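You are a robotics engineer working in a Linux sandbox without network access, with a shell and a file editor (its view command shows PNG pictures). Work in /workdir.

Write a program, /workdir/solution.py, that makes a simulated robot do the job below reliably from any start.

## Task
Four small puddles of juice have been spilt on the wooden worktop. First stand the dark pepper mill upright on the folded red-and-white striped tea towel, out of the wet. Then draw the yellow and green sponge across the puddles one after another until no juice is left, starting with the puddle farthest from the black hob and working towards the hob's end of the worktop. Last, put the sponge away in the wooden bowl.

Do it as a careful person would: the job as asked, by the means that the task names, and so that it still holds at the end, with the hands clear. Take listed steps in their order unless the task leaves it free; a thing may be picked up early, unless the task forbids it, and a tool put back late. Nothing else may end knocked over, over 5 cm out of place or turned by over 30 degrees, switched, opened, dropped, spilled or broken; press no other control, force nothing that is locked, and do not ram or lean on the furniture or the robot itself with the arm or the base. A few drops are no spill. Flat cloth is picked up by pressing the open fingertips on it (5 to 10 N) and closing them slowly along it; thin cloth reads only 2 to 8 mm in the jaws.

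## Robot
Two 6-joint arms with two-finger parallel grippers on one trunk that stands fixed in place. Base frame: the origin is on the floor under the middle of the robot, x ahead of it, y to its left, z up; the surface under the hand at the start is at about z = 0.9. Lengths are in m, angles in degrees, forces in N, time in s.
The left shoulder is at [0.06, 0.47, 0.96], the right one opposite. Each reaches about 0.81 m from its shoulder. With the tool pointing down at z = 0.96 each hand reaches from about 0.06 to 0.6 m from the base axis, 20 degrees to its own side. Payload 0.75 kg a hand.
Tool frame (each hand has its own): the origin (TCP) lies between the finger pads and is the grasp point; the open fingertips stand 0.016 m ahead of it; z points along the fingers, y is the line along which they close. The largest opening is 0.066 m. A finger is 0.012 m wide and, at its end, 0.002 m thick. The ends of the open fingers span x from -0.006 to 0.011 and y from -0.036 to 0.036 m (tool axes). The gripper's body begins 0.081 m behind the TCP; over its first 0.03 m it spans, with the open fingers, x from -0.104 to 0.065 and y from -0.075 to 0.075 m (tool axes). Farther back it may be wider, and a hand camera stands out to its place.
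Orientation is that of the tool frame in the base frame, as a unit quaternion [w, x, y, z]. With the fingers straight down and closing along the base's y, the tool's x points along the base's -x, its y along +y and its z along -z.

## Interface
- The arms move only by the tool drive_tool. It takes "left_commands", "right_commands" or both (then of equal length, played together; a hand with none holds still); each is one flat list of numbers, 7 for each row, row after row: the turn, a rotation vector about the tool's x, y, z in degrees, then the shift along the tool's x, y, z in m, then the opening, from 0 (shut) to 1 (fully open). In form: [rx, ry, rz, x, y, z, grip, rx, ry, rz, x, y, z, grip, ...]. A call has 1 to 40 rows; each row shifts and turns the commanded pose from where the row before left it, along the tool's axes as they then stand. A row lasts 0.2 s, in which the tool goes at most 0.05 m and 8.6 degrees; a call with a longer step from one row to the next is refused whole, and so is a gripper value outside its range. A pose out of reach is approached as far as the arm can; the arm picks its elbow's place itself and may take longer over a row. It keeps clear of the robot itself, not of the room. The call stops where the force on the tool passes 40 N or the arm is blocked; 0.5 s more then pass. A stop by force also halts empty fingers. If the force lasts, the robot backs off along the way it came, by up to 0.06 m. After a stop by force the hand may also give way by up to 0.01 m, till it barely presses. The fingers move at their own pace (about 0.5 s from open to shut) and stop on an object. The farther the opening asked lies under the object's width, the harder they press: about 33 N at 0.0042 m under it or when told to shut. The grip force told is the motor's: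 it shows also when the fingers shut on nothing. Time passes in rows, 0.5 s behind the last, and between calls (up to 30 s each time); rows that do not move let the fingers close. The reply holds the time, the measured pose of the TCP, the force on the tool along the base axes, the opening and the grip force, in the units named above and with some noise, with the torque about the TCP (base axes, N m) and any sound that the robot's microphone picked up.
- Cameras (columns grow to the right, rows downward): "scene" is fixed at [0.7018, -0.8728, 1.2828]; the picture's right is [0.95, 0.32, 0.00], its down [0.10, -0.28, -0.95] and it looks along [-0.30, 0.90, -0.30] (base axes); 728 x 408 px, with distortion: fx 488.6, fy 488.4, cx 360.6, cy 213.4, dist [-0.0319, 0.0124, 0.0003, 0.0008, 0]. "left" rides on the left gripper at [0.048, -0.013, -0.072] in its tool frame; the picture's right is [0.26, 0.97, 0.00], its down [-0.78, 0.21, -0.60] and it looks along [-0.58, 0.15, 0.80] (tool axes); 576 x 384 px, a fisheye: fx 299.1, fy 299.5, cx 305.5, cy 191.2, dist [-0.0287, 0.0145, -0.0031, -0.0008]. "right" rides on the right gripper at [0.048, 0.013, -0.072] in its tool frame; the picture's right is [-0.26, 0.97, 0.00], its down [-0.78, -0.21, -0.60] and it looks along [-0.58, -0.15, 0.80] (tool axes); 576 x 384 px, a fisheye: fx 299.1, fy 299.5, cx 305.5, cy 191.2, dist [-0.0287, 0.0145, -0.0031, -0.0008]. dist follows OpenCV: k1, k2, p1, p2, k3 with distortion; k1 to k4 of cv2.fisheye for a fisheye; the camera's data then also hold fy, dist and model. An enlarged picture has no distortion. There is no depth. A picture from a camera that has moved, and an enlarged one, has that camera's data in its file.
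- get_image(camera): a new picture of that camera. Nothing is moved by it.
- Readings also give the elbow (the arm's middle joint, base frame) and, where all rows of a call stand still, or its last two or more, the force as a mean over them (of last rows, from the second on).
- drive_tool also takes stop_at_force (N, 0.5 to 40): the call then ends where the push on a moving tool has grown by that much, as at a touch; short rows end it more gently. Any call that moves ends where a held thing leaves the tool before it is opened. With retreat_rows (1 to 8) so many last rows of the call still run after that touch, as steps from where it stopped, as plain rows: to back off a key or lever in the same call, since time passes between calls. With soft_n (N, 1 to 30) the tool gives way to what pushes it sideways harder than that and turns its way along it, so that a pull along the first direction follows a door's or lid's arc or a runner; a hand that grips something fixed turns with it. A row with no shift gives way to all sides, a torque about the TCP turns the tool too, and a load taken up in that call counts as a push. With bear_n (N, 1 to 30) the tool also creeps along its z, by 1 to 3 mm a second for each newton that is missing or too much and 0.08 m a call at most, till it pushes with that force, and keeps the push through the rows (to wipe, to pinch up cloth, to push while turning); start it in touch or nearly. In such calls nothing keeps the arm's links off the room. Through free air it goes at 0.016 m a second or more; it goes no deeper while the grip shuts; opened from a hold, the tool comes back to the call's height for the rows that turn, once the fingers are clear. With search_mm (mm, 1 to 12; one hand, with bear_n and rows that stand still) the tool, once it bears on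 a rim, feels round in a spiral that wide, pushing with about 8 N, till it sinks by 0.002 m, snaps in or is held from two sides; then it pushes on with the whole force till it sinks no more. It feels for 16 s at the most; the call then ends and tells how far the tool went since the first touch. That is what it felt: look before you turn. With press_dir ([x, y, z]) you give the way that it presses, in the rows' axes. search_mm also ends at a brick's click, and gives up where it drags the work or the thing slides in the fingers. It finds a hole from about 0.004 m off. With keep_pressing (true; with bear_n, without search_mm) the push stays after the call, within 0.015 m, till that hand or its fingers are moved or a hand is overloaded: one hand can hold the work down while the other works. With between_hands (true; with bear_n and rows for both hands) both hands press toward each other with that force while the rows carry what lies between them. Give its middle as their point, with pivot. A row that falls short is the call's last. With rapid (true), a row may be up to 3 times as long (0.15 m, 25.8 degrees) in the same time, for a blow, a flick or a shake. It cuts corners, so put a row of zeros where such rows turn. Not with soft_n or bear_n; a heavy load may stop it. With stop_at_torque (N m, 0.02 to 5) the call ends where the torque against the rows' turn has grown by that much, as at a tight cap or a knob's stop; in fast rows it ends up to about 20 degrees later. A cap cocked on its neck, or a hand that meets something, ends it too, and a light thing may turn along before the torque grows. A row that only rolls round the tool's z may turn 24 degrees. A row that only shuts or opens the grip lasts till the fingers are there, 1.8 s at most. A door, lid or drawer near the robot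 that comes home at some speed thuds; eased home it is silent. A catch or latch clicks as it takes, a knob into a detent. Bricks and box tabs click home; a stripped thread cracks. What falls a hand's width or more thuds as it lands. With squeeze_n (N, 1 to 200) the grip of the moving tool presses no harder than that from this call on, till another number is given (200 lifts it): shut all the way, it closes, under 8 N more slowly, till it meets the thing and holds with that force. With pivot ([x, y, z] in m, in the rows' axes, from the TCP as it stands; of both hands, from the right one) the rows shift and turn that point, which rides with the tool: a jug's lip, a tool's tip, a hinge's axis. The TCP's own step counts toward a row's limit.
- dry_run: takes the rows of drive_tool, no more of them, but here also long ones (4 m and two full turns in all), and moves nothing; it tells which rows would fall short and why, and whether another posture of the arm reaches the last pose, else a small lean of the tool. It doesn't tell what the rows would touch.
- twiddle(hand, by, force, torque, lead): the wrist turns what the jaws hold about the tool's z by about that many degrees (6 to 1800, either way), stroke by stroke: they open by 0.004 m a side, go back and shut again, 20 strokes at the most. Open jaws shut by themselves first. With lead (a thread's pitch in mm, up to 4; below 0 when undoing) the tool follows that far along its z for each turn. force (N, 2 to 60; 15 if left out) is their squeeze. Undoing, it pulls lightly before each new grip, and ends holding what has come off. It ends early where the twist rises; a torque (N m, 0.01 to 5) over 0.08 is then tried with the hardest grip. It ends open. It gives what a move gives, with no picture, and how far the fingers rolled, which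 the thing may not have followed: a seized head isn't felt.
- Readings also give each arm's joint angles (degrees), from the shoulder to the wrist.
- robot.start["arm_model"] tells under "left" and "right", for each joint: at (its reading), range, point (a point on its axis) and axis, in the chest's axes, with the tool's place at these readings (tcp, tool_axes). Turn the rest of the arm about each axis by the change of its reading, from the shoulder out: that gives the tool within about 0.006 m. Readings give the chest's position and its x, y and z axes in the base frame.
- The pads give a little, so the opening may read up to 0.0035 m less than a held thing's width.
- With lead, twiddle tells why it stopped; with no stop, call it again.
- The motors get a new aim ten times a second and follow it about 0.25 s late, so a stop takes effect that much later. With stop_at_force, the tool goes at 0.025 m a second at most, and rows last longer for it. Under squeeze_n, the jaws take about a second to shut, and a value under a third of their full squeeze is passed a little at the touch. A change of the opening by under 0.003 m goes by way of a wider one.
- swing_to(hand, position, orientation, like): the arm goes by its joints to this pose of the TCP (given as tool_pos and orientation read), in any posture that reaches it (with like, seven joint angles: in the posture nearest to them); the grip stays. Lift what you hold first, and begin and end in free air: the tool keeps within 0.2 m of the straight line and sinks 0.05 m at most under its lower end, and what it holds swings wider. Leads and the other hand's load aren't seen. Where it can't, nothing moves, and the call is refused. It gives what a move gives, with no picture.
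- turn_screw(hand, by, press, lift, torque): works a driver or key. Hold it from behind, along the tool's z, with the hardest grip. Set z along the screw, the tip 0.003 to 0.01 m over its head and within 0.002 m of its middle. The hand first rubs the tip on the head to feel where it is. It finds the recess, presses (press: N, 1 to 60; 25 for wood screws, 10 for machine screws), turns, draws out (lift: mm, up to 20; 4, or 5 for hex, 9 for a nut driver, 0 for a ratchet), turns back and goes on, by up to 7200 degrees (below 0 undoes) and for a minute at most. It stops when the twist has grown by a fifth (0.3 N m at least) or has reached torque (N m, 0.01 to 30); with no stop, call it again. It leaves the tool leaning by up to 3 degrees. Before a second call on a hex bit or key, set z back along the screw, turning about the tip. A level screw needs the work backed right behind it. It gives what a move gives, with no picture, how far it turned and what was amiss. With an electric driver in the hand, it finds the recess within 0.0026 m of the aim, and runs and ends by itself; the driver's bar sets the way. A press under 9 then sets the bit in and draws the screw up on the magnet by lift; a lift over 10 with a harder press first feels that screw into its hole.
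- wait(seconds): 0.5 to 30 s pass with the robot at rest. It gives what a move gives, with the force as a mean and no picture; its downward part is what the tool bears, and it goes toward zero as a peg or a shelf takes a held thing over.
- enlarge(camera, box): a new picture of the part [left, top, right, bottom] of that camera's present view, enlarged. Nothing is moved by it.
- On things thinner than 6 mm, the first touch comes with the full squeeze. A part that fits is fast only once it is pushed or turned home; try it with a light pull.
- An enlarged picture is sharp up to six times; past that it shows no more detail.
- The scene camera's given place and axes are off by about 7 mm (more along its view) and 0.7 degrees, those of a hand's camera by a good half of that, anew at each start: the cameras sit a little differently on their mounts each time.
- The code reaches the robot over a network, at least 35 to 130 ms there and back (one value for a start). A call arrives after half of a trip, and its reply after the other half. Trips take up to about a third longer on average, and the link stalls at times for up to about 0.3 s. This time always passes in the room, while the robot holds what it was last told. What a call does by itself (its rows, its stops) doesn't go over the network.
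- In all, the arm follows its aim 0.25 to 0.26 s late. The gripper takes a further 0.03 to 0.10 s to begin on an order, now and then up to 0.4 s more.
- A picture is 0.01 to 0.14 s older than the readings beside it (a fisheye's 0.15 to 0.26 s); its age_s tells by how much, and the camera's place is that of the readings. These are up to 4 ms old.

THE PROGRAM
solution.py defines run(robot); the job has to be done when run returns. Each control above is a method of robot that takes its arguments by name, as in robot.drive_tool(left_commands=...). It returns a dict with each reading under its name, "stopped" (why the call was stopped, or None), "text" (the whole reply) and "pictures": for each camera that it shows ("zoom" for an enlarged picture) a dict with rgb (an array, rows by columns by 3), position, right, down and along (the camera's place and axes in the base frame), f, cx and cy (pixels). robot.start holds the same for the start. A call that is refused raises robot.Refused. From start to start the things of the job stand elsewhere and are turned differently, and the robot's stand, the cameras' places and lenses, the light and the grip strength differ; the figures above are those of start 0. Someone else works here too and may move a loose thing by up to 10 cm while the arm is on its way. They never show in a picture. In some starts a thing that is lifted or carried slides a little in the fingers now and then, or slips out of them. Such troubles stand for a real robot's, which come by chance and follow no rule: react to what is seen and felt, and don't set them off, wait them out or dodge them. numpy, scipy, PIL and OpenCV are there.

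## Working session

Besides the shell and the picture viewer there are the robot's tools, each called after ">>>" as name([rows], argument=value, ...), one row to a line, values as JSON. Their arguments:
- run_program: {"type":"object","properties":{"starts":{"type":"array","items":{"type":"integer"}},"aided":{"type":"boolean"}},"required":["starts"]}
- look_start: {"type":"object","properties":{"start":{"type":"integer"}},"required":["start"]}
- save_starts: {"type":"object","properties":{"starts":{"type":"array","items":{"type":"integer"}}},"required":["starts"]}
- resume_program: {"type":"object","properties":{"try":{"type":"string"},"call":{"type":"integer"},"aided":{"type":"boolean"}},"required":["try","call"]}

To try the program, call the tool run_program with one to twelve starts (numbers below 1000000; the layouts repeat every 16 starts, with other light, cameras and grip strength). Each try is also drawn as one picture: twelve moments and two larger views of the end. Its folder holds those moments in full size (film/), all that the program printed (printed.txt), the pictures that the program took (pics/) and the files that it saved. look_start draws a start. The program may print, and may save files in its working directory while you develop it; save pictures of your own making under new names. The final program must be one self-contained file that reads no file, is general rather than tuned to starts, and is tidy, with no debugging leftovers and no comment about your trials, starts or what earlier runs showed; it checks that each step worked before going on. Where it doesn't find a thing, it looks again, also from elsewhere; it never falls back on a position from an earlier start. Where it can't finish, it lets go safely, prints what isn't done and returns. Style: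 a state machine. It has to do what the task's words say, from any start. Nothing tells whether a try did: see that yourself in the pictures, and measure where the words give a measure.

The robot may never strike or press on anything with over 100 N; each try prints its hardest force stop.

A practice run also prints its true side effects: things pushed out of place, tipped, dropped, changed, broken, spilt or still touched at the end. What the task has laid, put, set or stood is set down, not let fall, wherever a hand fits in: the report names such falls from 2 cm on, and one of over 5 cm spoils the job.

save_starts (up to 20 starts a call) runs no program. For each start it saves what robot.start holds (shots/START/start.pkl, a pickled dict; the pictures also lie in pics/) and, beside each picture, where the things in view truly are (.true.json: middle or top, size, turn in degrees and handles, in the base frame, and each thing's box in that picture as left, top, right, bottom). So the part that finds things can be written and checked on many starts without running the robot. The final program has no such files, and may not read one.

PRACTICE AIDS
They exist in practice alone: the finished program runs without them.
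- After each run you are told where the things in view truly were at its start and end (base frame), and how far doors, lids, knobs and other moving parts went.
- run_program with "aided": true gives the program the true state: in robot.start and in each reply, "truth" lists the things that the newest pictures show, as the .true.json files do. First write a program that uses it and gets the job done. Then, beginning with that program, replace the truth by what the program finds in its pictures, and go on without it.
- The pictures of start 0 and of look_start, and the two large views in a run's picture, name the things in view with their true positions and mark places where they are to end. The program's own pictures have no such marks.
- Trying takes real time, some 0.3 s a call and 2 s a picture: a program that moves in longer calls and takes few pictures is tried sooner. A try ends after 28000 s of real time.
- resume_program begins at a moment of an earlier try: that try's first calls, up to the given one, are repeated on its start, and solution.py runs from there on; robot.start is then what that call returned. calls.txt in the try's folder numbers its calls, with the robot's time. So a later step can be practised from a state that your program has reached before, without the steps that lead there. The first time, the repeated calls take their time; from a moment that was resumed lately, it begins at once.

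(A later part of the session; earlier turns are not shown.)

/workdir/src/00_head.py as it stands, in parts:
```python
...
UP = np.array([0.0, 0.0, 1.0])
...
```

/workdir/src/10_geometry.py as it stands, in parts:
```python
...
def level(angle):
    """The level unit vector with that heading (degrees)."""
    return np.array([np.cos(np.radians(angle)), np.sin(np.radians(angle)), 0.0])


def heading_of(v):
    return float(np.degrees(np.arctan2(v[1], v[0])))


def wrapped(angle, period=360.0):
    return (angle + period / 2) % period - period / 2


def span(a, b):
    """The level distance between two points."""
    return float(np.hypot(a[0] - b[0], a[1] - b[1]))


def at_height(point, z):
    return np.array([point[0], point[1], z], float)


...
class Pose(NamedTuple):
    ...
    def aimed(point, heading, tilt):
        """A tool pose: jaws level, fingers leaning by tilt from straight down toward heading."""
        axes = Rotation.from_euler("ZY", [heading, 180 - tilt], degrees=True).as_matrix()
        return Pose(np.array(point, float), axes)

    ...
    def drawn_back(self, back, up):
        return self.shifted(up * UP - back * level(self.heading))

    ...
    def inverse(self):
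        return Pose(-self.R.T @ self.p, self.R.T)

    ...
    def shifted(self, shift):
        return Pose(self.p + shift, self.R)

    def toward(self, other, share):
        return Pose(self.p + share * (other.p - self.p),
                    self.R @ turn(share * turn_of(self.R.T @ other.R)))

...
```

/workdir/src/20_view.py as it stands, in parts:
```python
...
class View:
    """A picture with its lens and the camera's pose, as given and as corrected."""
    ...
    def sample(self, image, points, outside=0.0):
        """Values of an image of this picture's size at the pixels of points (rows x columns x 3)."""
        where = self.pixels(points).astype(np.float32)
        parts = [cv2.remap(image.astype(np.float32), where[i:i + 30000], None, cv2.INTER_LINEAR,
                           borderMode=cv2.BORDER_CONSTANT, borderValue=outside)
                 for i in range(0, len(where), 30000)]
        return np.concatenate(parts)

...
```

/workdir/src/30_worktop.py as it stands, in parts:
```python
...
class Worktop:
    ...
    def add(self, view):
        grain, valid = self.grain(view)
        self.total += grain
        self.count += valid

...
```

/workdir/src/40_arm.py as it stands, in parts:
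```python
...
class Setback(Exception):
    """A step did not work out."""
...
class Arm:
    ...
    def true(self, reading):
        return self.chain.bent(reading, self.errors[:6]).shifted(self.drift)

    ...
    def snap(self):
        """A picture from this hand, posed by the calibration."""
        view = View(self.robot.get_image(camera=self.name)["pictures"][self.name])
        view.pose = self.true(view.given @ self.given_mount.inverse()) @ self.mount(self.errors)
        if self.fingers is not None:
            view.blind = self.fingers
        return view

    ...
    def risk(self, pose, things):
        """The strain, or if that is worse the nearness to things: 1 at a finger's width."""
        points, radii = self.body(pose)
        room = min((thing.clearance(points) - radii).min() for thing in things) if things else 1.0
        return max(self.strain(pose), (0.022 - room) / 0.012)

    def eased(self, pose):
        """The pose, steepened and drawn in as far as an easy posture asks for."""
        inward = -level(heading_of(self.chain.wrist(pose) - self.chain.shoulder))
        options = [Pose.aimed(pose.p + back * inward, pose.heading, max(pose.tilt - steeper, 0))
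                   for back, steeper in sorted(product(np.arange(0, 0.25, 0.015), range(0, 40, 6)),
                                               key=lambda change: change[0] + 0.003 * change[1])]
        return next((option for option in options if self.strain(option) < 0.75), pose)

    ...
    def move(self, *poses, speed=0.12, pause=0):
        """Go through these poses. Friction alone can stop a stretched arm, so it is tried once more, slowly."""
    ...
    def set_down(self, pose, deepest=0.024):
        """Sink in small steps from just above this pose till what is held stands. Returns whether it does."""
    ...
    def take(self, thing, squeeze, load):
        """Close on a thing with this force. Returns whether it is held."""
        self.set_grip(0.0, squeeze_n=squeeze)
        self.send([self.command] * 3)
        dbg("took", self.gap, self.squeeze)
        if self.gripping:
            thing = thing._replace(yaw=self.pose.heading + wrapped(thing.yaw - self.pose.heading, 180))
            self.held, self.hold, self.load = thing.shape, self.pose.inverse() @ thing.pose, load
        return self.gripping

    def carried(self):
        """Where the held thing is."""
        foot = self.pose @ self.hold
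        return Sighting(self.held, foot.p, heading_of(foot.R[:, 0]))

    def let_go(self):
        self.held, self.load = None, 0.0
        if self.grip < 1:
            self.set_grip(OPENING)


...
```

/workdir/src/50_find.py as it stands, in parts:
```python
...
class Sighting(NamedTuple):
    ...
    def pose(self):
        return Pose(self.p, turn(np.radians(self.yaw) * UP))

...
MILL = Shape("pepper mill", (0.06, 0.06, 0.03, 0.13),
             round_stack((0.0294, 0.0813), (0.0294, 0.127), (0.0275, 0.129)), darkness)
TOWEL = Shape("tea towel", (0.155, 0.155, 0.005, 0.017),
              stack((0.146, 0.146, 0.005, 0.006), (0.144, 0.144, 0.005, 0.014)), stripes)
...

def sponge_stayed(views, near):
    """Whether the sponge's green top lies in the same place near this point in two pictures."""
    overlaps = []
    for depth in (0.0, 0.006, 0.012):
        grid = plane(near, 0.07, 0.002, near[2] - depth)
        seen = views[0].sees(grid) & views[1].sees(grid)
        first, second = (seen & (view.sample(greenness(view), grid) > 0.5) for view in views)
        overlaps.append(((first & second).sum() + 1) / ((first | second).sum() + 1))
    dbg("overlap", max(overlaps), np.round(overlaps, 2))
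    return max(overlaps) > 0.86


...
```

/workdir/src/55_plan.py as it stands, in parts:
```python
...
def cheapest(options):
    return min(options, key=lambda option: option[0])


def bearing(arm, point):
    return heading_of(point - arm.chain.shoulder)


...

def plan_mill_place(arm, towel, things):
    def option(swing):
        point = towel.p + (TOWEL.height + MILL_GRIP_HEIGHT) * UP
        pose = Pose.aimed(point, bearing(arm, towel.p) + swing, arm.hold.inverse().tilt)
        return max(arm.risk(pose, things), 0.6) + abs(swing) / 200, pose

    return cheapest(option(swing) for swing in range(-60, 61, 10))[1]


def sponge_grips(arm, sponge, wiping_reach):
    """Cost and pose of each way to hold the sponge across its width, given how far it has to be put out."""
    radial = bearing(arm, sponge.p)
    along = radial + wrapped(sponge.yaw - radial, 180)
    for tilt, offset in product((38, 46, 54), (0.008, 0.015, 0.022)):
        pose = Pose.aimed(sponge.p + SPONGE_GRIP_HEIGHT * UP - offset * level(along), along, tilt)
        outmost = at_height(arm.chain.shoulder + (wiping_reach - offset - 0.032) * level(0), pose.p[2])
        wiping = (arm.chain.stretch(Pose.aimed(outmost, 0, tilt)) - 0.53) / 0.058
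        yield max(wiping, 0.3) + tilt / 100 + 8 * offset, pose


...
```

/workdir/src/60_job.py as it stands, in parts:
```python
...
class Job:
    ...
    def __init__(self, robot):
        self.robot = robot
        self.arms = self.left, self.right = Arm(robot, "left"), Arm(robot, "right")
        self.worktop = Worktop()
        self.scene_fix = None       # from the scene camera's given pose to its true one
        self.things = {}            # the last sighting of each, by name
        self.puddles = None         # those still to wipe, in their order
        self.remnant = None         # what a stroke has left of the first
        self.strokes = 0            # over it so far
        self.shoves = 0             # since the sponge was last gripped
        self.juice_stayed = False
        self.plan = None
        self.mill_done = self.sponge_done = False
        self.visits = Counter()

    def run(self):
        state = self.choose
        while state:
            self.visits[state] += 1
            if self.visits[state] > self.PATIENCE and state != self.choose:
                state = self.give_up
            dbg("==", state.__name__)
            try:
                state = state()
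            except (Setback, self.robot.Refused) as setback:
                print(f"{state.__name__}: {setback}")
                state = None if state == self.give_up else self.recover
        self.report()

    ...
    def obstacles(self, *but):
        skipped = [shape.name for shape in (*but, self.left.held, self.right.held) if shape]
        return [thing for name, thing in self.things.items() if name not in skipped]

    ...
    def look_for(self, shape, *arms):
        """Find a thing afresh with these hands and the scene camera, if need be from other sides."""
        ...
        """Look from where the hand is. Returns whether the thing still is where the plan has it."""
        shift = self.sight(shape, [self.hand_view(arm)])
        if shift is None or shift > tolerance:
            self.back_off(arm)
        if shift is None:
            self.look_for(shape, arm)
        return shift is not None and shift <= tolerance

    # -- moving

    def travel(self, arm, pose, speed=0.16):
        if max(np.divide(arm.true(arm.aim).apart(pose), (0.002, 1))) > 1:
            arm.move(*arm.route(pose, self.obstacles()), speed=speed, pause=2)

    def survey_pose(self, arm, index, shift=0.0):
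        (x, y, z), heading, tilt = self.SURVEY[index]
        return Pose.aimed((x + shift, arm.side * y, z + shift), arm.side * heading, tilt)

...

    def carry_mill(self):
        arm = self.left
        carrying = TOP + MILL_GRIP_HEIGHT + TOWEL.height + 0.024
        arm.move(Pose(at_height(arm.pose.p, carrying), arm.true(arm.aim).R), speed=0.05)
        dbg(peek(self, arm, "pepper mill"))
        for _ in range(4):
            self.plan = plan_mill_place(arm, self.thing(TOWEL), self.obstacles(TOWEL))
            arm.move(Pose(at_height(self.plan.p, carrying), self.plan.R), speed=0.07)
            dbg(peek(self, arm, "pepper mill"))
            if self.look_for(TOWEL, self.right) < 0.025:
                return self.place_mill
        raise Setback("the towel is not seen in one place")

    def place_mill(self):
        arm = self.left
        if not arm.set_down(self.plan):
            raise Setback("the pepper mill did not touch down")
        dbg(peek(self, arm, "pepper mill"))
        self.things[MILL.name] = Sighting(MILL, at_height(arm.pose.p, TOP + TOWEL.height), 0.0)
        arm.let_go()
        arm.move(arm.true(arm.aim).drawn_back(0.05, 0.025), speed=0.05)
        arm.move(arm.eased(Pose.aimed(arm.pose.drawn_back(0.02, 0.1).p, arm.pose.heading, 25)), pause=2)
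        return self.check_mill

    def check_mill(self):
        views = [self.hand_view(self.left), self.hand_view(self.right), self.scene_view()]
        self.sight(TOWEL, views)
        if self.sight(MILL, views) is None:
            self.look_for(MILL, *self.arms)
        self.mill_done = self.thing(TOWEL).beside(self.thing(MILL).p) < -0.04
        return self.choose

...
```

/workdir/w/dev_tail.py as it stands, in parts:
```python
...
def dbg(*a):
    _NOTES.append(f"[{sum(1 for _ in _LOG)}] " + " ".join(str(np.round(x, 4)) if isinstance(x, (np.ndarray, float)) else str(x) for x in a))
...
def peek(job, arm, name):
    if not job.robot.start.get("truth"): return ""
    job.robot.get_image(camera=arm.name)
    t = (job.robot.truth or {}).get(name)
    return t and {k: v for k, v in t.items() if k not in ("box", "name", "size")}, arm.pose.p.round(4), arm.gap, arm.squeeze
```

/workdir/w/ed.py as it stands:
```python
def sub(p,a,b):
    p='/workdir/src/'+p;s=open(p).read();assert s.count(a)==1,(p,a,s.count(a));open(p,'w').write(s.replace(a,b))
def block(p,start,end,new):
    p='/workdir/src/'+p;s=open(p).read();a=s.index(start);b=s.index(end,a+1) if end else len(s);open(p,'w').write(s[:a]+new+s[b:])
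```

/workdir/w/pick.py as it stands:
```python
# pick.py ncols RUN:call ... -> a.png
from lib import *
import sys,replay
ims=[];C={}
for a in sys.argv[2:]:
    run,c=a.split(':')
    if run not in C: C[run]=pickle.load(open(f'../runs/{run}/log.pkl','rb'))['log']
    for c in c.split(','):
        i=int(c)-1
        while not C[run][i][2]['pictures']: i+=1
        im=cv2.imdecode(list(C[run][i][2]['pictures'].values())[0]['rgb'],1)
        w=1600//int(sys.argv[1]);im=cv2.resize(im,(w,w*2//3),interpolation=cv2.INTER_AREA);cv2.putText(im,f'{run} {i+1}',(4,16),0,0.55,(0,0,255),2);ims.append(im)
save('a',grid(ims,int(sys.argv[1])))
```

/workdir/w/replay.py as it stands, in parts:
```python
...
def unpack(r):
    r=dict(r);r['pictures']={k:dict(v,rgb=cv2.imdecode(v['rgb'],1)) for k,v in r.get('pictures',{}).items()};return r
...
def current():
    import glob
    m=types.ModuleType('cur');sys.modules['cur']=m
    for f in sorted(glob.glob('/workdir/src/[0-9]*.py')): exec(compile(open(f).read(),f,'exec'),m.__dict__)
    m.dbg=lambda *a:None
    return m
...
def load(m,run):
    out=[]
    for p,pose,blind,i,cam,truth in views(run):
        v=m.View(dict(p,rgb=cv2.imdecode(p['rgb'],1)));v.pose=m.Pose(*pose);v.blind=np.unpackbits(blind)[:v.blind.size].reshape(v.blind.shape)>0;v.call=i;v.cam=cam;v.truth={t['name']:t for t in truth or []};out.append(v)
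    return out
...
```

View /workdir/w/a.png

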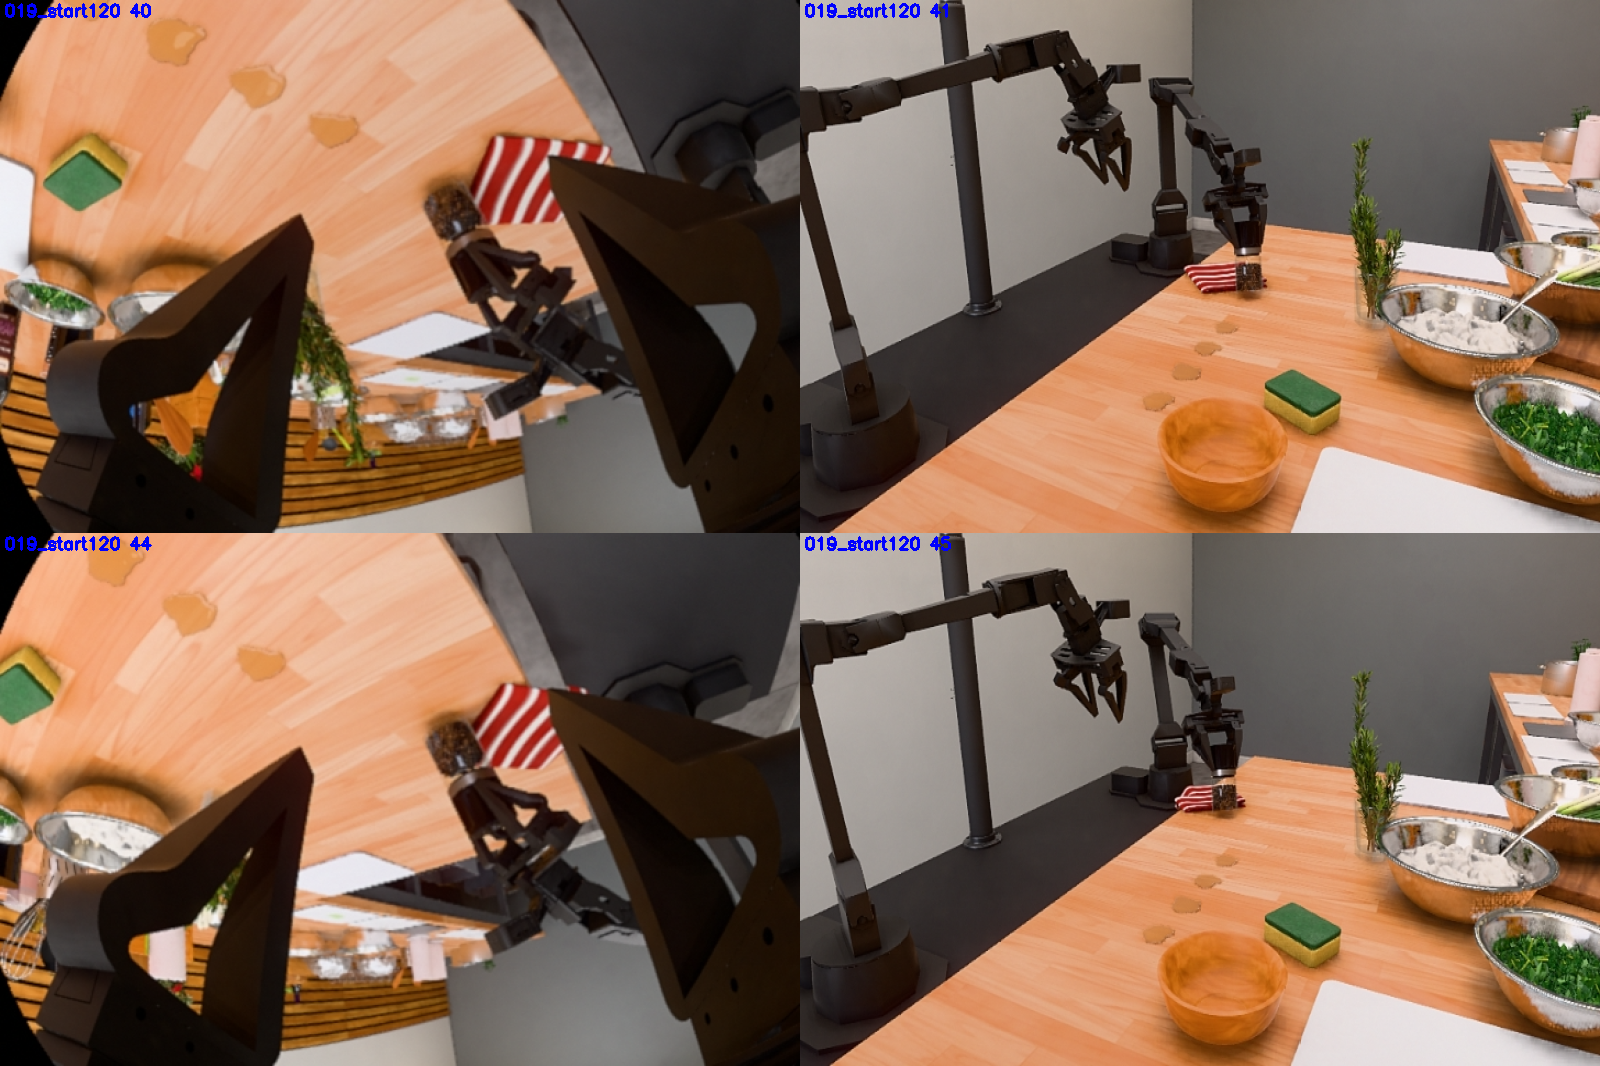

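```bash
cd /workdir/w; cat dev_tail.py; cat build.sh; cat replay.py | head -60; grep -n "carry_mill" -A8 ../runs/018_start104/notes.txt | cut -c1-260 | head -30; sed -n 30,60p ../runs/018_start104/calls.txt | tr '\n' ';'
```

```text
# ---- development harness
import pickle as _pickle, time as _time, traceback as _tb
_LOG = []
_NOTES = []
def dbg(*a):
    _NOTES.append(f"[{sum(1 for _ in _LOG)}] " + " ".join(str(np.round(x, 4)) if isinstance(x, (np.ndarray, float)) else str(x) for x in a))
def _pack(r):
    r = dict(r)
    r["pictures"] = {k: dict(v, rgb=cv2.imencode(".png", v["rgb"])[1]) for k, v in r.get("pictures", {}).items()}
    return r
class _Spy:
    def __init__(self, robot):
        self._r = robot; self.start = robot.start; self.Refused = robot.Refused; self.truth = None
    def __getattr__(self, name):
        def call(**k):
            r = getattr(self._r, name)(**k)
            _LOG.append((name, k, _pack(r)))
            if r.get("truth"): self.truth = {t["name"]: t for t in r["truth"]}
            if r.get("stopped"): dbg("STOPPED", r["stopped"])
            return r
        return call
_run = run
def run(robot):
    t = _time.process_time()
    try:
        _run(_Spy(robot))
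    except Exception:
        dbg(_tb.format_exc()); print("CRASH", _tb.format_exc()[-400:])
    dbg("cpu", _time.process_time() - t)
    _pickle.dump(dict(start=_pack(robot.start), log=_LOG), open("log.pkl", "wb"))
    open("notes.txt", "w").write("\n".join(_NOTES) + "\n")
def peek(job, arm, name):
    if not job.robot.start.get("truth"): return ""
    job.robot.get_image(camera=arm.name)
    t = (job.robot.truth or {}).get(name)
    return t and {k: v for k, v in t.items() if k not in ("box", "name", "size")}, arm.pose.p.round(4), arm.gap, arm.squeeze
#!/bin/bash
# build.sh JOBFILE : development build;  build.sh final : the clean program
cd /workdir
if [ "$1" = final ]; then cat src/[0-9]*.py | grep -v '^ *dbg(' > solution.py
elif [ -z "$1" ]; then cat src/[0-9]*.py w/dev_tail.py > solution.py
else cat src/[0-5]*.py "$1" w/dev_tail.py > solution.py; fi
python3 -m py_compile solution.py
import pickle,cv2,sys,types,numpy as np
def unpack(r):
    r=dict(r);r['pictures']={k:dict(v,rgb=cv2.imdecode(v['rgb'],1)) for k,v in r.get('pictures',{}).items()};return r
class Done(BaseException): pass
class Replay:
    class Refused(Exception): pass
    def __init__(s,run):
        D=pickle.load(open(f'/workdir/runs/{run}/log.pkl','rb'));s.start=unpack(D['start']);s.log=D['log'];s.i=0;s.truth=None
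    def __getattr__(s,name):
        def call(**k):
            if s.i>=len(s.log) or s.log[s.i][0]!=name: raise Done(f'{s.i} {name}')
            s.i+=1;r=unpack(s.log[s.i-1][2])
            if r.get('truth'): s.truth={t['name']:t for t in r['truth']}
            return r
        return call
def module(path):
    m=types.ModuleType('sol');sys.modules['sol']=m;exec(compile(open(path).read(),path,'exec'),m.__dict__);return m
def current():
    import glob
    m=types.ModuleType('cur');sys.modules['cur']=m
    for f in sorted(glob.glob('/workdir/src/[0-9]*.py')): exec(compile(open(f).read(),f,'exec'),m.__dict__)
    m.dbg=lambda *a:None
    return m
def views(run):
    """all views of a run, posed as the run posed them (cached)"""
    import os
    f=f'/workdir/runs/{run}/views.pkl'
    if not os.path.exists(f):
        m=module(f'/workdir/runs/{run}/solution.py');V=[];init=m.View.__init__;r=Replay(run)
        def spy(s,p): init(s,p);V.append((s,p,r.i))
        m.View.__init__=spy;m._LOG=r.log
        try: m._run(r)
        except Done as e: print('diverged',e)
        except Exception as e: print('exc',repr(e))
        pickle.dump([(dict(p,rgb=cv2.imencode('.png',p['rgb'])[1]),tuple(v.pose),np.packbits(v.blind),i,r.log[i-1][1].get('camera'),r.log[i-1][2].get('truth')) for v,p,i in V if i>0 and r.log[i-1][0] in('get_image','enlarge')],open(f,'wb'))
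    return pickle.load(open(f,'rb'))
def load(m,run):
    out=[]
    for p,pose,blind,i,cam,truth in views(run):
        v=m.View(dict(p,rgb=cv2.imdecode(p['rgb'],1)));v.pose=m.Pose(*pose);v.blind=np.unpackbits(blind)[:v.blind.size].reshape(v.blind.shape)>0;v.call=i;v.cam=cam;v.truth={t['name']:t for t in truth or []};out.append(v)
    return out
if __name__=='__main__':
    for r in sys.argv[1:]: views(r)
17:[39] == carry_mill
18-[41] ({'centre': [0.583, 0.121, 0.983], 'yaw': -40.0, 'tilt': 1, 'foot_top_z': [0.945, 1.02]}, array([0.5834, 0.1181, 1.0077]), 0.0565, 27.5)
19-[43] ({'centre': [0.397, 0.2, 0.981], 'yaw': -45.0, 'tilt': 0, 'foot_top_z': [0.943, 1.018]}, array([0.3992, 0.1988, 1.0053]), 0.0565, 27.8)
20-[46] find tea towel 2 [0.3995 0.198  0.9   ] 28 0.76
21-[46] == place_mill
22-[47] down -0.018 -0.0018
23-[48] down -0.015 -0.0013
24-[49] down -0.012 -0.0009
25-[50] down -0.009 -0.0006
30 83.1 s get_image;31 87.0 s drive_tool;32 87.1 s get_image;33 89.9 s drive_tool;34 90.9 s drive_tool;35 91.9 s drive_tool;36 94.1 s drive_tool;37 95.6 s drive_tool;38 96.8 s drive_tool;39 96.9 s get_image;40 98.7 s drive_tool;41 98.8 s get_image;42 102.7 s drive_tool;43 102.8 s get_image;44 107.8 s drive_tool;45 107.9 s get_image;46 109.3 s get_image;47 111.5 s drive_tool;48 112.5 s drive_tool;49 113.5 s drive_tool;50 114.5 s drive_tool;51 115.5 s drive_tool;52 116.5 s drive_tool;53 117.5 s drive_tool;54 118.6 s drive_tool;55 119.7 s drive_tool;56 119.8 s get_image;57 120.6 s drive_tool;58 122.6 s drive_tool;59 124.8 s drive_tool;60 124.9 s get_image;
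```

```bash
cd /workdir/w; python3 pick.py 3 018_start104:39,41,43,56,60,32
```

```text
(no output)
```

View /workdir/w/a.png

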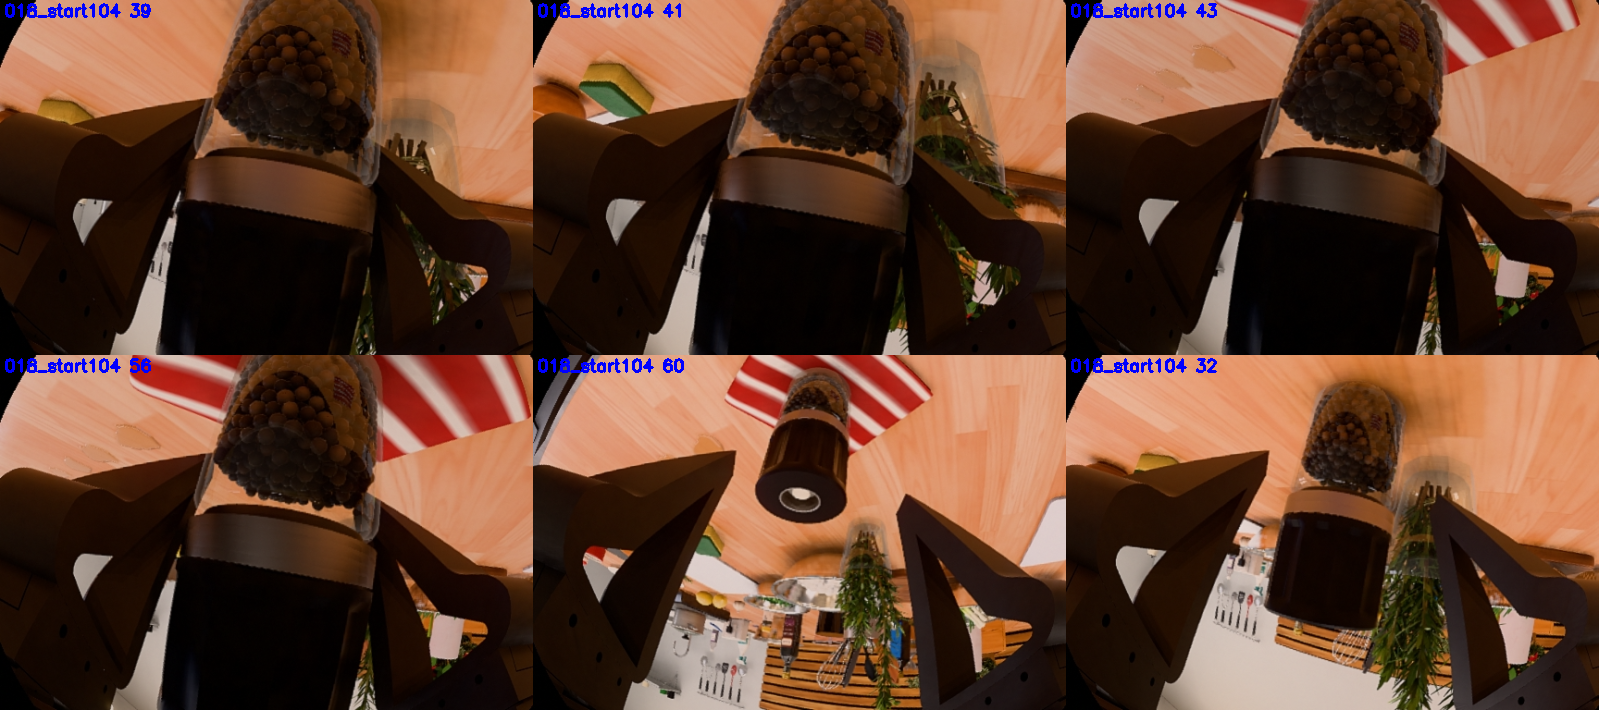

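```bash
cd /workdir/w; cat ed.py; cat > /tmp/p.py <<'E'
from ed import *
sub('50_find.py','''def sponge_stayed(''','''def mill_drop(view, mill):
    """How far a held mill hangs under its supposed place, by the edge between its black head and the bright band."""
    facing, heights = heading_of(view.pose.p - mill.p), np.arange(0.01, 0.11, 0.001)
    side = [MILL.corners[:, 0].max() * level(facing + angle) for angle in range(-24, 25, 6)]
    light = np.median(view.sample(np.log(view.red), mill.p + heights[:, None, None] * UP + side), 1)
    contrast = [light[i - 6:i - 1].min() - light[i + 2:i + 16].max() for i in range(6, len(light) - 16)]
    dbg("band", max(contrast), np.sort(contrast)[-8])
    return MILL.corners[0, 2] - heights[6 + np.argmax(contrast)]


def sponge_stayed(''')
E
PYTHONPATH=. python3 /tmp/p.py; cat > t_drop.py <<'E'
import replay,pickle,glob,numpy as np,cv2,os
from scipy.spatial.transform import Rotation
m=replay.current()
out=[]
m.dbg=lambda *a:out.append(a)
for run in sorted(glob.glob('../runs/01[0-9]_*')):
    if not os.path.exists(run+'/log.pkl'): continue
    D=pickle.load(open(run+'/log.pkl','rb'));res=[];last=None
    for i,(name,k,r) in enumerate(D['log']):
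        if 'left_finger_gap' in r: last=r
        if name=='get_image' and k['camera']=='left' and last and last['left_grasp_force']>10 and last['left_finger_gap']>0.05:
            v=m.View(replay.unpack(r)['pictures']['left'])
            p=np.array(last['left_tool_pos']);w,x,y,z=last['left_orientation'];P=m.Pose(p,Rotation.from_quat([x,y,z,w]).as_matrix())
            mill=m.Sighting(m.MILL,p-0.063*m.UP+0.001*m.level(P.heading),0)
            d=m.mill_drop(v,mill);res.append(f'{d*1000:.0f}({out[-1][1]:.1f},{out[-1][2]:.1f})')
    if res: print(run[8:],*res)
E
python3 t_drop.py
```

```text
def sub(p,a,b):
    p='/workdir/src/'+p;s=open(p).read();assert s.count(a)==1,(p,a,s.count(a));open(p,'w').write(s.replace(a,b))
def block(p,start,end,new):
    p='/workdir/src/'+p;s=open(p).read();a=s.index(start);b=s.index(end,a+1) if end else len(s);open(p,'w').write(s[:a]+new+s[b:])
010_start13 -6(1.8,0.3) -6(1.9,0.4) -6(2.2,0.2) -6(2.1,0.3)
013_start13 -6(1.7,0.1) -5(1.8,0.4) -3(1.9,0.3) -3(1.8,0.3)
013_start14 -1(1.9,0.3) -2(1.9,0.2) -1(2.0,0.3) -2(1.9,0.4)
013_start3 -3(2.0,0.3) -3(2.0,0.4) -4(2.0,0.4) -3(1.9,0.5)
015_start2 1(2.1,0.2) 1(2.0,0.2) 3(2.0,0.3) 2(2.0,0.3)
015_start8 -4(2.0,0.4) -4(1.7,0.4) -4(1.9,0.4) -4(1.8,0.4)
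016_start10 -5(1.8,0.3) -6(1.9,0.3) -5(2.1,0.4) -6(1.9,0.5)
016_start11 1(1.9,0.3) 1(1.9,0.4) 2(1.9,0.4) 1(1.9,0.5)
016_start22 -4(1.8,0.3) -4(1.9,0.4) -1(1.8,0.2) -3(1.9,0.4)
016_start47 1(1.9,0.3) 1(1.9,0.3) 1(1.8,0.4) 1(1.8,0.3)
018_start100 0(2.1,0.3) 0(1.9,0.3) 0(1.9,0.4) 1(1.8,0.4)
018_start101 -1(2.1,0.4) -1(1.9,0.3) 7(1.6,0.5) 6(1.8,0.4)
018_start102 -5(1.9,0.3) -4(1.7,0.4) -4(1.9,0.4) -4(1.9,0.4)
018_start103 -3(1.9,0.3) -3(1.9,0.2) -3(1.8,0.3) -3(1.8,0.4)
018_start104 -1(2.2,0.3) -1(2.1,0.3) 0(2.0,0.3) -1(2.0,0.4)
018_start105 -4(1.8,0.2) -2(1.7,0.2) -4(1.8,0.3) -2(1.8,0.3)
018_start106 -1(2.0,0.3) 0(1.8,0.4) 0(2.1,0.5) -1(2.1,0.6)
018_start107 1(1.9,0.3) 1(2.0,0.2) 1(1.9,0.3) 1(1.9,0.4)
```

```bash
cd /workdir/w; cat > /tmp/p.py <<'E'
from ed import *
sub('50_find.py','''    dbg("band", max(contrast), np.sort(contrast)[-8])
    return MILL.corners[0, 2] - heights[6 + np.argmax(contrast)]''','''    dbg("band", max(contrast), MILL.corners[0, 2] - heights[6 + np.argmax(contrast)])
    return MILL.corners[0, 2] - heights[6 + np.argmax(contrast)] if max(contrast) > 0.6 else 0.0''')
block('55_plan.py','def plan_mill_place','def sponge_grips','''def plan_mill_place(arm, towel, things):
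    """The pose of the held mill's foot on the towel."""
    def option(swing):
        foot = Sighting(MILL, towel.p + TOWEL.height * UP, bearing(arm, towel.p) + swing).pose
        return max(arm.risk(arm.holding(foot), things), 0.6) + abs(swing) / 200, foot

    return cheapest(option(swing) for swing in range(-60, 61, 10))[1]


''')
sub('40_arm.py','''            thing = thing._replace(yaw=self.pose.heading + wrapped(thing.yaw - self.pose.heading, 180))
''','''            askew = 0.0 if thing.shape.round else wrapped(thing.yaw - self.pose.heading, 180)
            thing = thing._replace(yaw=self.pose.heading + askew)
''')
sub('40_arm.py','''    def let_go(self):''','''    def holding(self, foot):
        """The tool's pose that gives the held thing this one."""
        return foot @ self.hold.inverse()

    def let_go(self):''')
block('60_job.py','    def carry_mill','    def check_mill','''    def carry_mill(self):
        """Take the mill over the towel in short steps, and make up for each slide in the fingers as it is seen."""
        arm = self.left
        self.plan = plan_mill_place(arm, self.thing(TOWEL), self.obstacles(TOWEL))
        last = self.plan.drawn_back(0, 0.024)
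        first = Pose(at_height(arm.carried().p, last.p[2]), arm.carried().pose.R)
        for share in np.linspace(0, 1, int(span(first.p, last.p) / 0.025) + 2):
            for _ in range(3):
                arm.move(arm.holding(first.toward(last, share)), speed=0.06)
                dbg(peek(self, arm, "pepper mill"))
                if not self.mill_has_slid():
                    break
        moved = self.look_for(TOWEL, self.right) > 0.02
        return self.carry_mill if self.mill_has_slid() or moved else self.place_mill

    def place_mill(self):
        arm = self.left
        if not arm.set_down(arm.holding(self.plan)):
            raise Setback("the pepper mill did not touch down")
        dbg(peek(self, arm, "pepper mill"))
        self.things[MILL.name] = Sighting(MILL, self.plan.p, 0.0)
        arm.let_go()
        arm.move(arm.true(arm.aim).drawn_back(0.05, 0.025), speed=0.05)
        arm.move(arm.eased(Pose.aimed(arm.pose.drawn_back(0.02, 0.1).p, arm.pose.heading, 25)), pause=2)
        return self.check_mill

''')
sub('60_job.py','''    # -- moving
''','''    def mill_has_slid(self):
        arm = self.left
        drop = mill_drop(arm.snap(), arm.carried())
        if abs(drop) > 0.004:
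            arm.hold = arm.pose.inverse() @ (arm.pose @ arm.hold).shifted(-drop * UP)
        return drop > 0.004

    # -- moving
''')
sub('60_job.py','''        self.visits = Counter()
''','''        self.visits, self.setbacks = Counter(), set()
''')
sub('60_job.py','''                print(f"{state.__name__}: {setback}")
''','''                if str(setback) not in self.setbacks:
                    print(f"{state.__name__}: {setback}")
                dbg("SETBACK", setback)
                self.setbacks.add(str(setback))
''')
E
PYTHONPATH=. python3 /tmp/p.py; ./build.sh; sed -i 's/elif w\[0\]==.anchor.:/elif w[0]=="band": (abs(float(w[2]))>.004 or float(w[1])<1.2) and out.append(f"SLID{float(w[2])*1000:.0f}\/{w[1][:3]}")\n    elif w[0]=="SETBACK": out.append("!"+t[8:40])\n    elif w[0]=="anchor":/' brief.sh; tail -12 brief.sh
```

```text
    elif w[0]=='STOPPED':
        if 'left the tool' not in t: out.append('STOP('+t[-70:-38].strip()+')')
    elif w[0]=='at': out.append('dz'+t.strip(']').split()[-1][:4])
    elif w[0]=='took': out.append(f'took{w[1]}/{w[2]}')
    elif w[0]=='left': out.append(t.replace(' ',''))
    elif w[0] in('plan','stroke','overlap','green','cpu'): out.append(w[0]+w[1][:5]+(w[2][0] if w[0]=='plan' else ''))
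    elif w[0]=="band": (abs(float(w[2]))>.004 or float(w[1])<1.2) and out.append(f"SLID{float(w[2])*1000:.0f}/{w[1][:3]}")
    elif w[0]=="SETBACK": out.append("!"+t[8:40])
    elif w[0]=="anchor": out.append('ANCHOR-REFUSED')
t=' '.join(out);t=re.sub(r'\d+:WIPE \d+:CHECK_PUDDLE left','W',t);t=re.sub(r'(\d+:APPROACH_SPONGE \d+:RECOVER ){3,}','...LOOP ',t);t=t.replace('APPROACH_','A_').replace('SPONGE','SP').replace('sponge','s').replace('overlap','ov').replace('q0.','.');print(t[:1500])
P
done
```

>>> run_program(starts=[120], aided=true)

```text
start 120: the program ran to its end; ended at 286 s after 172 calls; force stops 0; side effects: none; picture: runs/020_start120/film.png
truly, at the start (base frame, m): pepper mill middle [0.582, 0.122, 0.937], turned -40.0 degrees; folded tea towel middle [0.401, 0.2, 0.908], turned 118.0 degrees; sponge middle [0.622, -0.183, 0.916]; wooden bowl middle [0.575, -0.37, 0.931], turned -173.0 degrees; head of the pepper mill middle [0.582, 0.122, 1.004], turned to 0.0 degrees (shut 0.0, open 360.0)
truly, at the end (base frame, m): pepper mill middle [0.398, 0.198, 0.954], turned -45.0 degrees; folded tea towel middle [0.401, 0.2, 0.908], turned 118.0 degrees; sponge middle [0.571, -0.37, 0.937]; wooden bowl middle [0.575, -0.37, 0.931], turned -173.0 degrees; head of the pepper mill middle [0.398, 0.198, 1.021], turned to -0.0 degrees (shut 0.0, open 360.0); top of the pepper mill middle [0.398, 0.198, 0.989], turned -45.0 degrees; kitchen scale tare button middle [0.534, -0.675, 0.919], slid to -0.0 (shut 0.0, open 0.002)
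truly, parts that move: head of the pepper mill turns from 0 (shut) to 360 (open) degrees: 0 at the start, 0 to 0 on the way, -0 at the end; kitchen scale tare button slides from 0 (shut) to 2 (open) mm: -0 at the start, -0 to -0 on the way, -0 at the end; right double base unit door turns from 0 (shut) to 108 (open) degrees: 0 at the start, 0 to 0 on the way, 0 at the end
Done.
```

```bash
cd /workdir; w/brief.sh 020; sed -n 14,80p runs/020_start120/notes.txt | cut -c1-200
```

```text
#### 020_start120: Done.|
2:SURVEY mill.75 towel.62 s.93 bowl.83 27:A_MILL mill.67 30:GRIP_MILL mill.94 dz-0.1 took0.0564/33.0 38:CARRY_MILL towel.77 69:PLACE_MILL 82:CHECK_MILL towel.39 mill.75 85:A_SP plan0.518r s.9 88:GRIP_SP s.87 dz-0.5 took0.0498/5.7 W[0,0] W[0,0] W[0,0] W[0,0] 147:STOW_SP bowl.79 bowl.77 ov0.987 163:CHECK_SP bowl.67 green6396 167:INSPECT towel.46 mill.79 171:FINISH cpu90.37
[35] at [ 0.268  -0.8035 -0.1709]
[37] took 0.0564 33.0
[38] ({'centre': [0.583, 0.123, 0.937], 'yaw': -40.0, 'tilt': 0, 'foot_top_z': [0.9, 0.974]}, array([0.5843, 0.1194, 0.9629]), 0.0564, 33.0)
[38] == carry_mill
[40] ({'centre': [0.584, 0.122, 0.982], 'yaw': -40.0, 'tilt': 0, 'foot_top_z': [0.945, 1.019]}, array([0.5848, 0.1189, 1.008 ]), 0.0564, 32.7)
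[41] band 1.7759888 -0.0017
[43] ({'centre': [0.56, 0.13, 0.981], 'yaw': -40.0, 'tilt': 0, 'foot_top_z': [0.944, 1.018]}, array([0.561 , 0.1277, 1.0066]), 0.0564, 32.5)
[44] band 2.0654707 -0.0017
[46] ({'centre': [0.536, 0.141, 0.981], 'yaw': -41.0, 'tilt': 0, 'foot_top_z': [0.944, 1.018]}, array([0.5372, 0.1384, 1.0061]), 0.0564, 32.9)
[47] band 2.0675178 -0.0017
[49] ({'centre': [0.513, 0.15, 0.981], 'yaw': -42.0, 'tilt': 0, 'foot_top_z': [0.944, 1.018]}, array([0.5149, 0.148 , 1.0063]), 0.0564, 32.9)
[50] band 1.8992724 -0.0017
[52] ({'centre': [0.491, 0.16, 0.981], 'yaw': -42.0, 'tilt': 0, 'foot_top_z': [0.944, 1.018]}, array([0.4923, 0.1576, 1.006 ]), 0.0564, 33.3)
[53] band 1.9132662 -0.0017
[55] ({'centre': [0.468, 0.169, 0.982], 'yaw': -43.0, 'tilt': 0, 'foot_top_z': [0.945, 1.019]}, array([0.4696, 0.1669, 1.0073]), 0.0564, 33.1)
[56] band 1.9291825 -0.0017
[58] ({'centre': [0.445, 0.179, 0.981], 'yaw': -43.0, 'tilt': 0, 'foot_top_z': [0.944, 1.018]}, array([0.4467, 0.1778, 1.0067]), 0.0564, 32.9)
[59] band 1.933958 -0.0017
[61] ({'centre': [0.422, 0.19, 0.981], 'yaw': -44.0, 'tilt': 0, 'foot_top_z': [0.944, 1.018]}, array([0.4236, 0.1887, 1.0062]), 0.0564, 33.4)
[62] band 1.8323786 -0.0007
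[64] ({'centre': [0.4, 0.199, 0.982], 'yaw': -45.0, 'tilt': 1, 'foot_top_z': [0.945, 1.02]}, array([0.4016, 0.1981, 1.0075]), 0.0564, 33.3)
[65] band 1.8605523 -0.0017
[68] find tea towel 2 [0.399  0.1989 0.9   ] 28 0.77
[69] band 1.9046657 -0.0007
[69] == place_mill
[70] down -0.018 -0.0006
[71] down -0.015 -0.0008
[72] down -0.012 -0.0009
[73] down -0.009 -0.0001
[74] down -0.006 0.0007
[75] down -0.003 -0.0002
[76] down -0.0 -0.0003
[77] down 0.003 0.0022
[78] down 0.006 0.0048
[79] ({'centre': [0.398, 0.198, 0.954], 'yaw': -45.0, 'tilt': 0, 'foot_top_z': [0.917, 0.991]}, array([0.4004, 0.1966, 0.9787]), 0.0563, 32.8)
[82] == check_mill
[85] find tea towel 3 [0.3988 0.1991 0.9   ] 118 0.39
[85] find pepper mill 3 [0.4    0.1973 0.917 ] 0 0.75
[85] == choose
[85] == approach_sponge
[85] plan 0.5187 right [ 0.6123 -0.1825  0.928 ] -26.1908 46.0 None
[88] find sponge 1 [ 0.6185 -0.1854  0.9   ] -25 0.9
[88] == grip_sponge
[90] find sponge 1 [ 0.6181 -0.1839  0.9   ] 154 0.87
[95] at -0.5466
[97] took 0.0498 5.7
[99] ({'centre': [0.619, -0.179, 0.94], 'corners': [[0.673, -0.173, 0.952], [0.594, -0.132, 0.929], [0.566, -0.185, 0.928], [0.644, -0.226, 0.952]], 'top_z': 0.957}, array([ 0.6072, -0.1748,  0.9493])
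[99] == choose
[99] == wipe
[103] pressed [-1.0068  2.1939 -0.402 ] ({'centre': [0.471, 0.007, 0.916], 'corners': [[0.513, 0.04, 0.929], [0.455, 0.058, 0.904], [0.431, -0.027, 0.903], [0.486, -0.044, 0.917]], 'top_z': 0.933}, ar
[106] == check_puddle
[111] left [0, 0]
[111] == choose
[111] == wipe
[115] pressed [-0.7252  3.7829 -0.2975] ({'centre': [0.473, -0.072, 0.916], 'corners': [[0.512, -0.035, 0.929], [0.452, -0.021, 0.904], [0.435, -0.109, 0.903], [0.492, -0.121, 0.928]], 'top_z': 0.933}
[118] == check_puddle
[123] left [0, 0]
[123] == choose
[123] == wipe
[127] pressed [ 0.6339  2.4865 -0.3813] ({'centre': [0.475, -0.168, 0.916], 'corners': [[0.519, -0.136, 0.929], [0.461, -0.115, 0.904], [0.433, -0.2, 0.903], [0.488, -0.219, 0.928]], 'top_z': 0.933}, 
[130] == check_puddle
[135] left [0, 0]
[135] == choose
[135] == wipe
[139] pressed [ 0.7203  2.5784 -0.6992] ({'centre': [0.453, -0.265, 0.916], 'corners': [[0.501, -0.241, 0.929], [0.448, -0.211, 0.904], [0.406, -0.29, 0.903], [0.458, -0.318, 0.928]], 'top_z': 0.933},
[142] == check_puddle
[147] left [0, 0]
```

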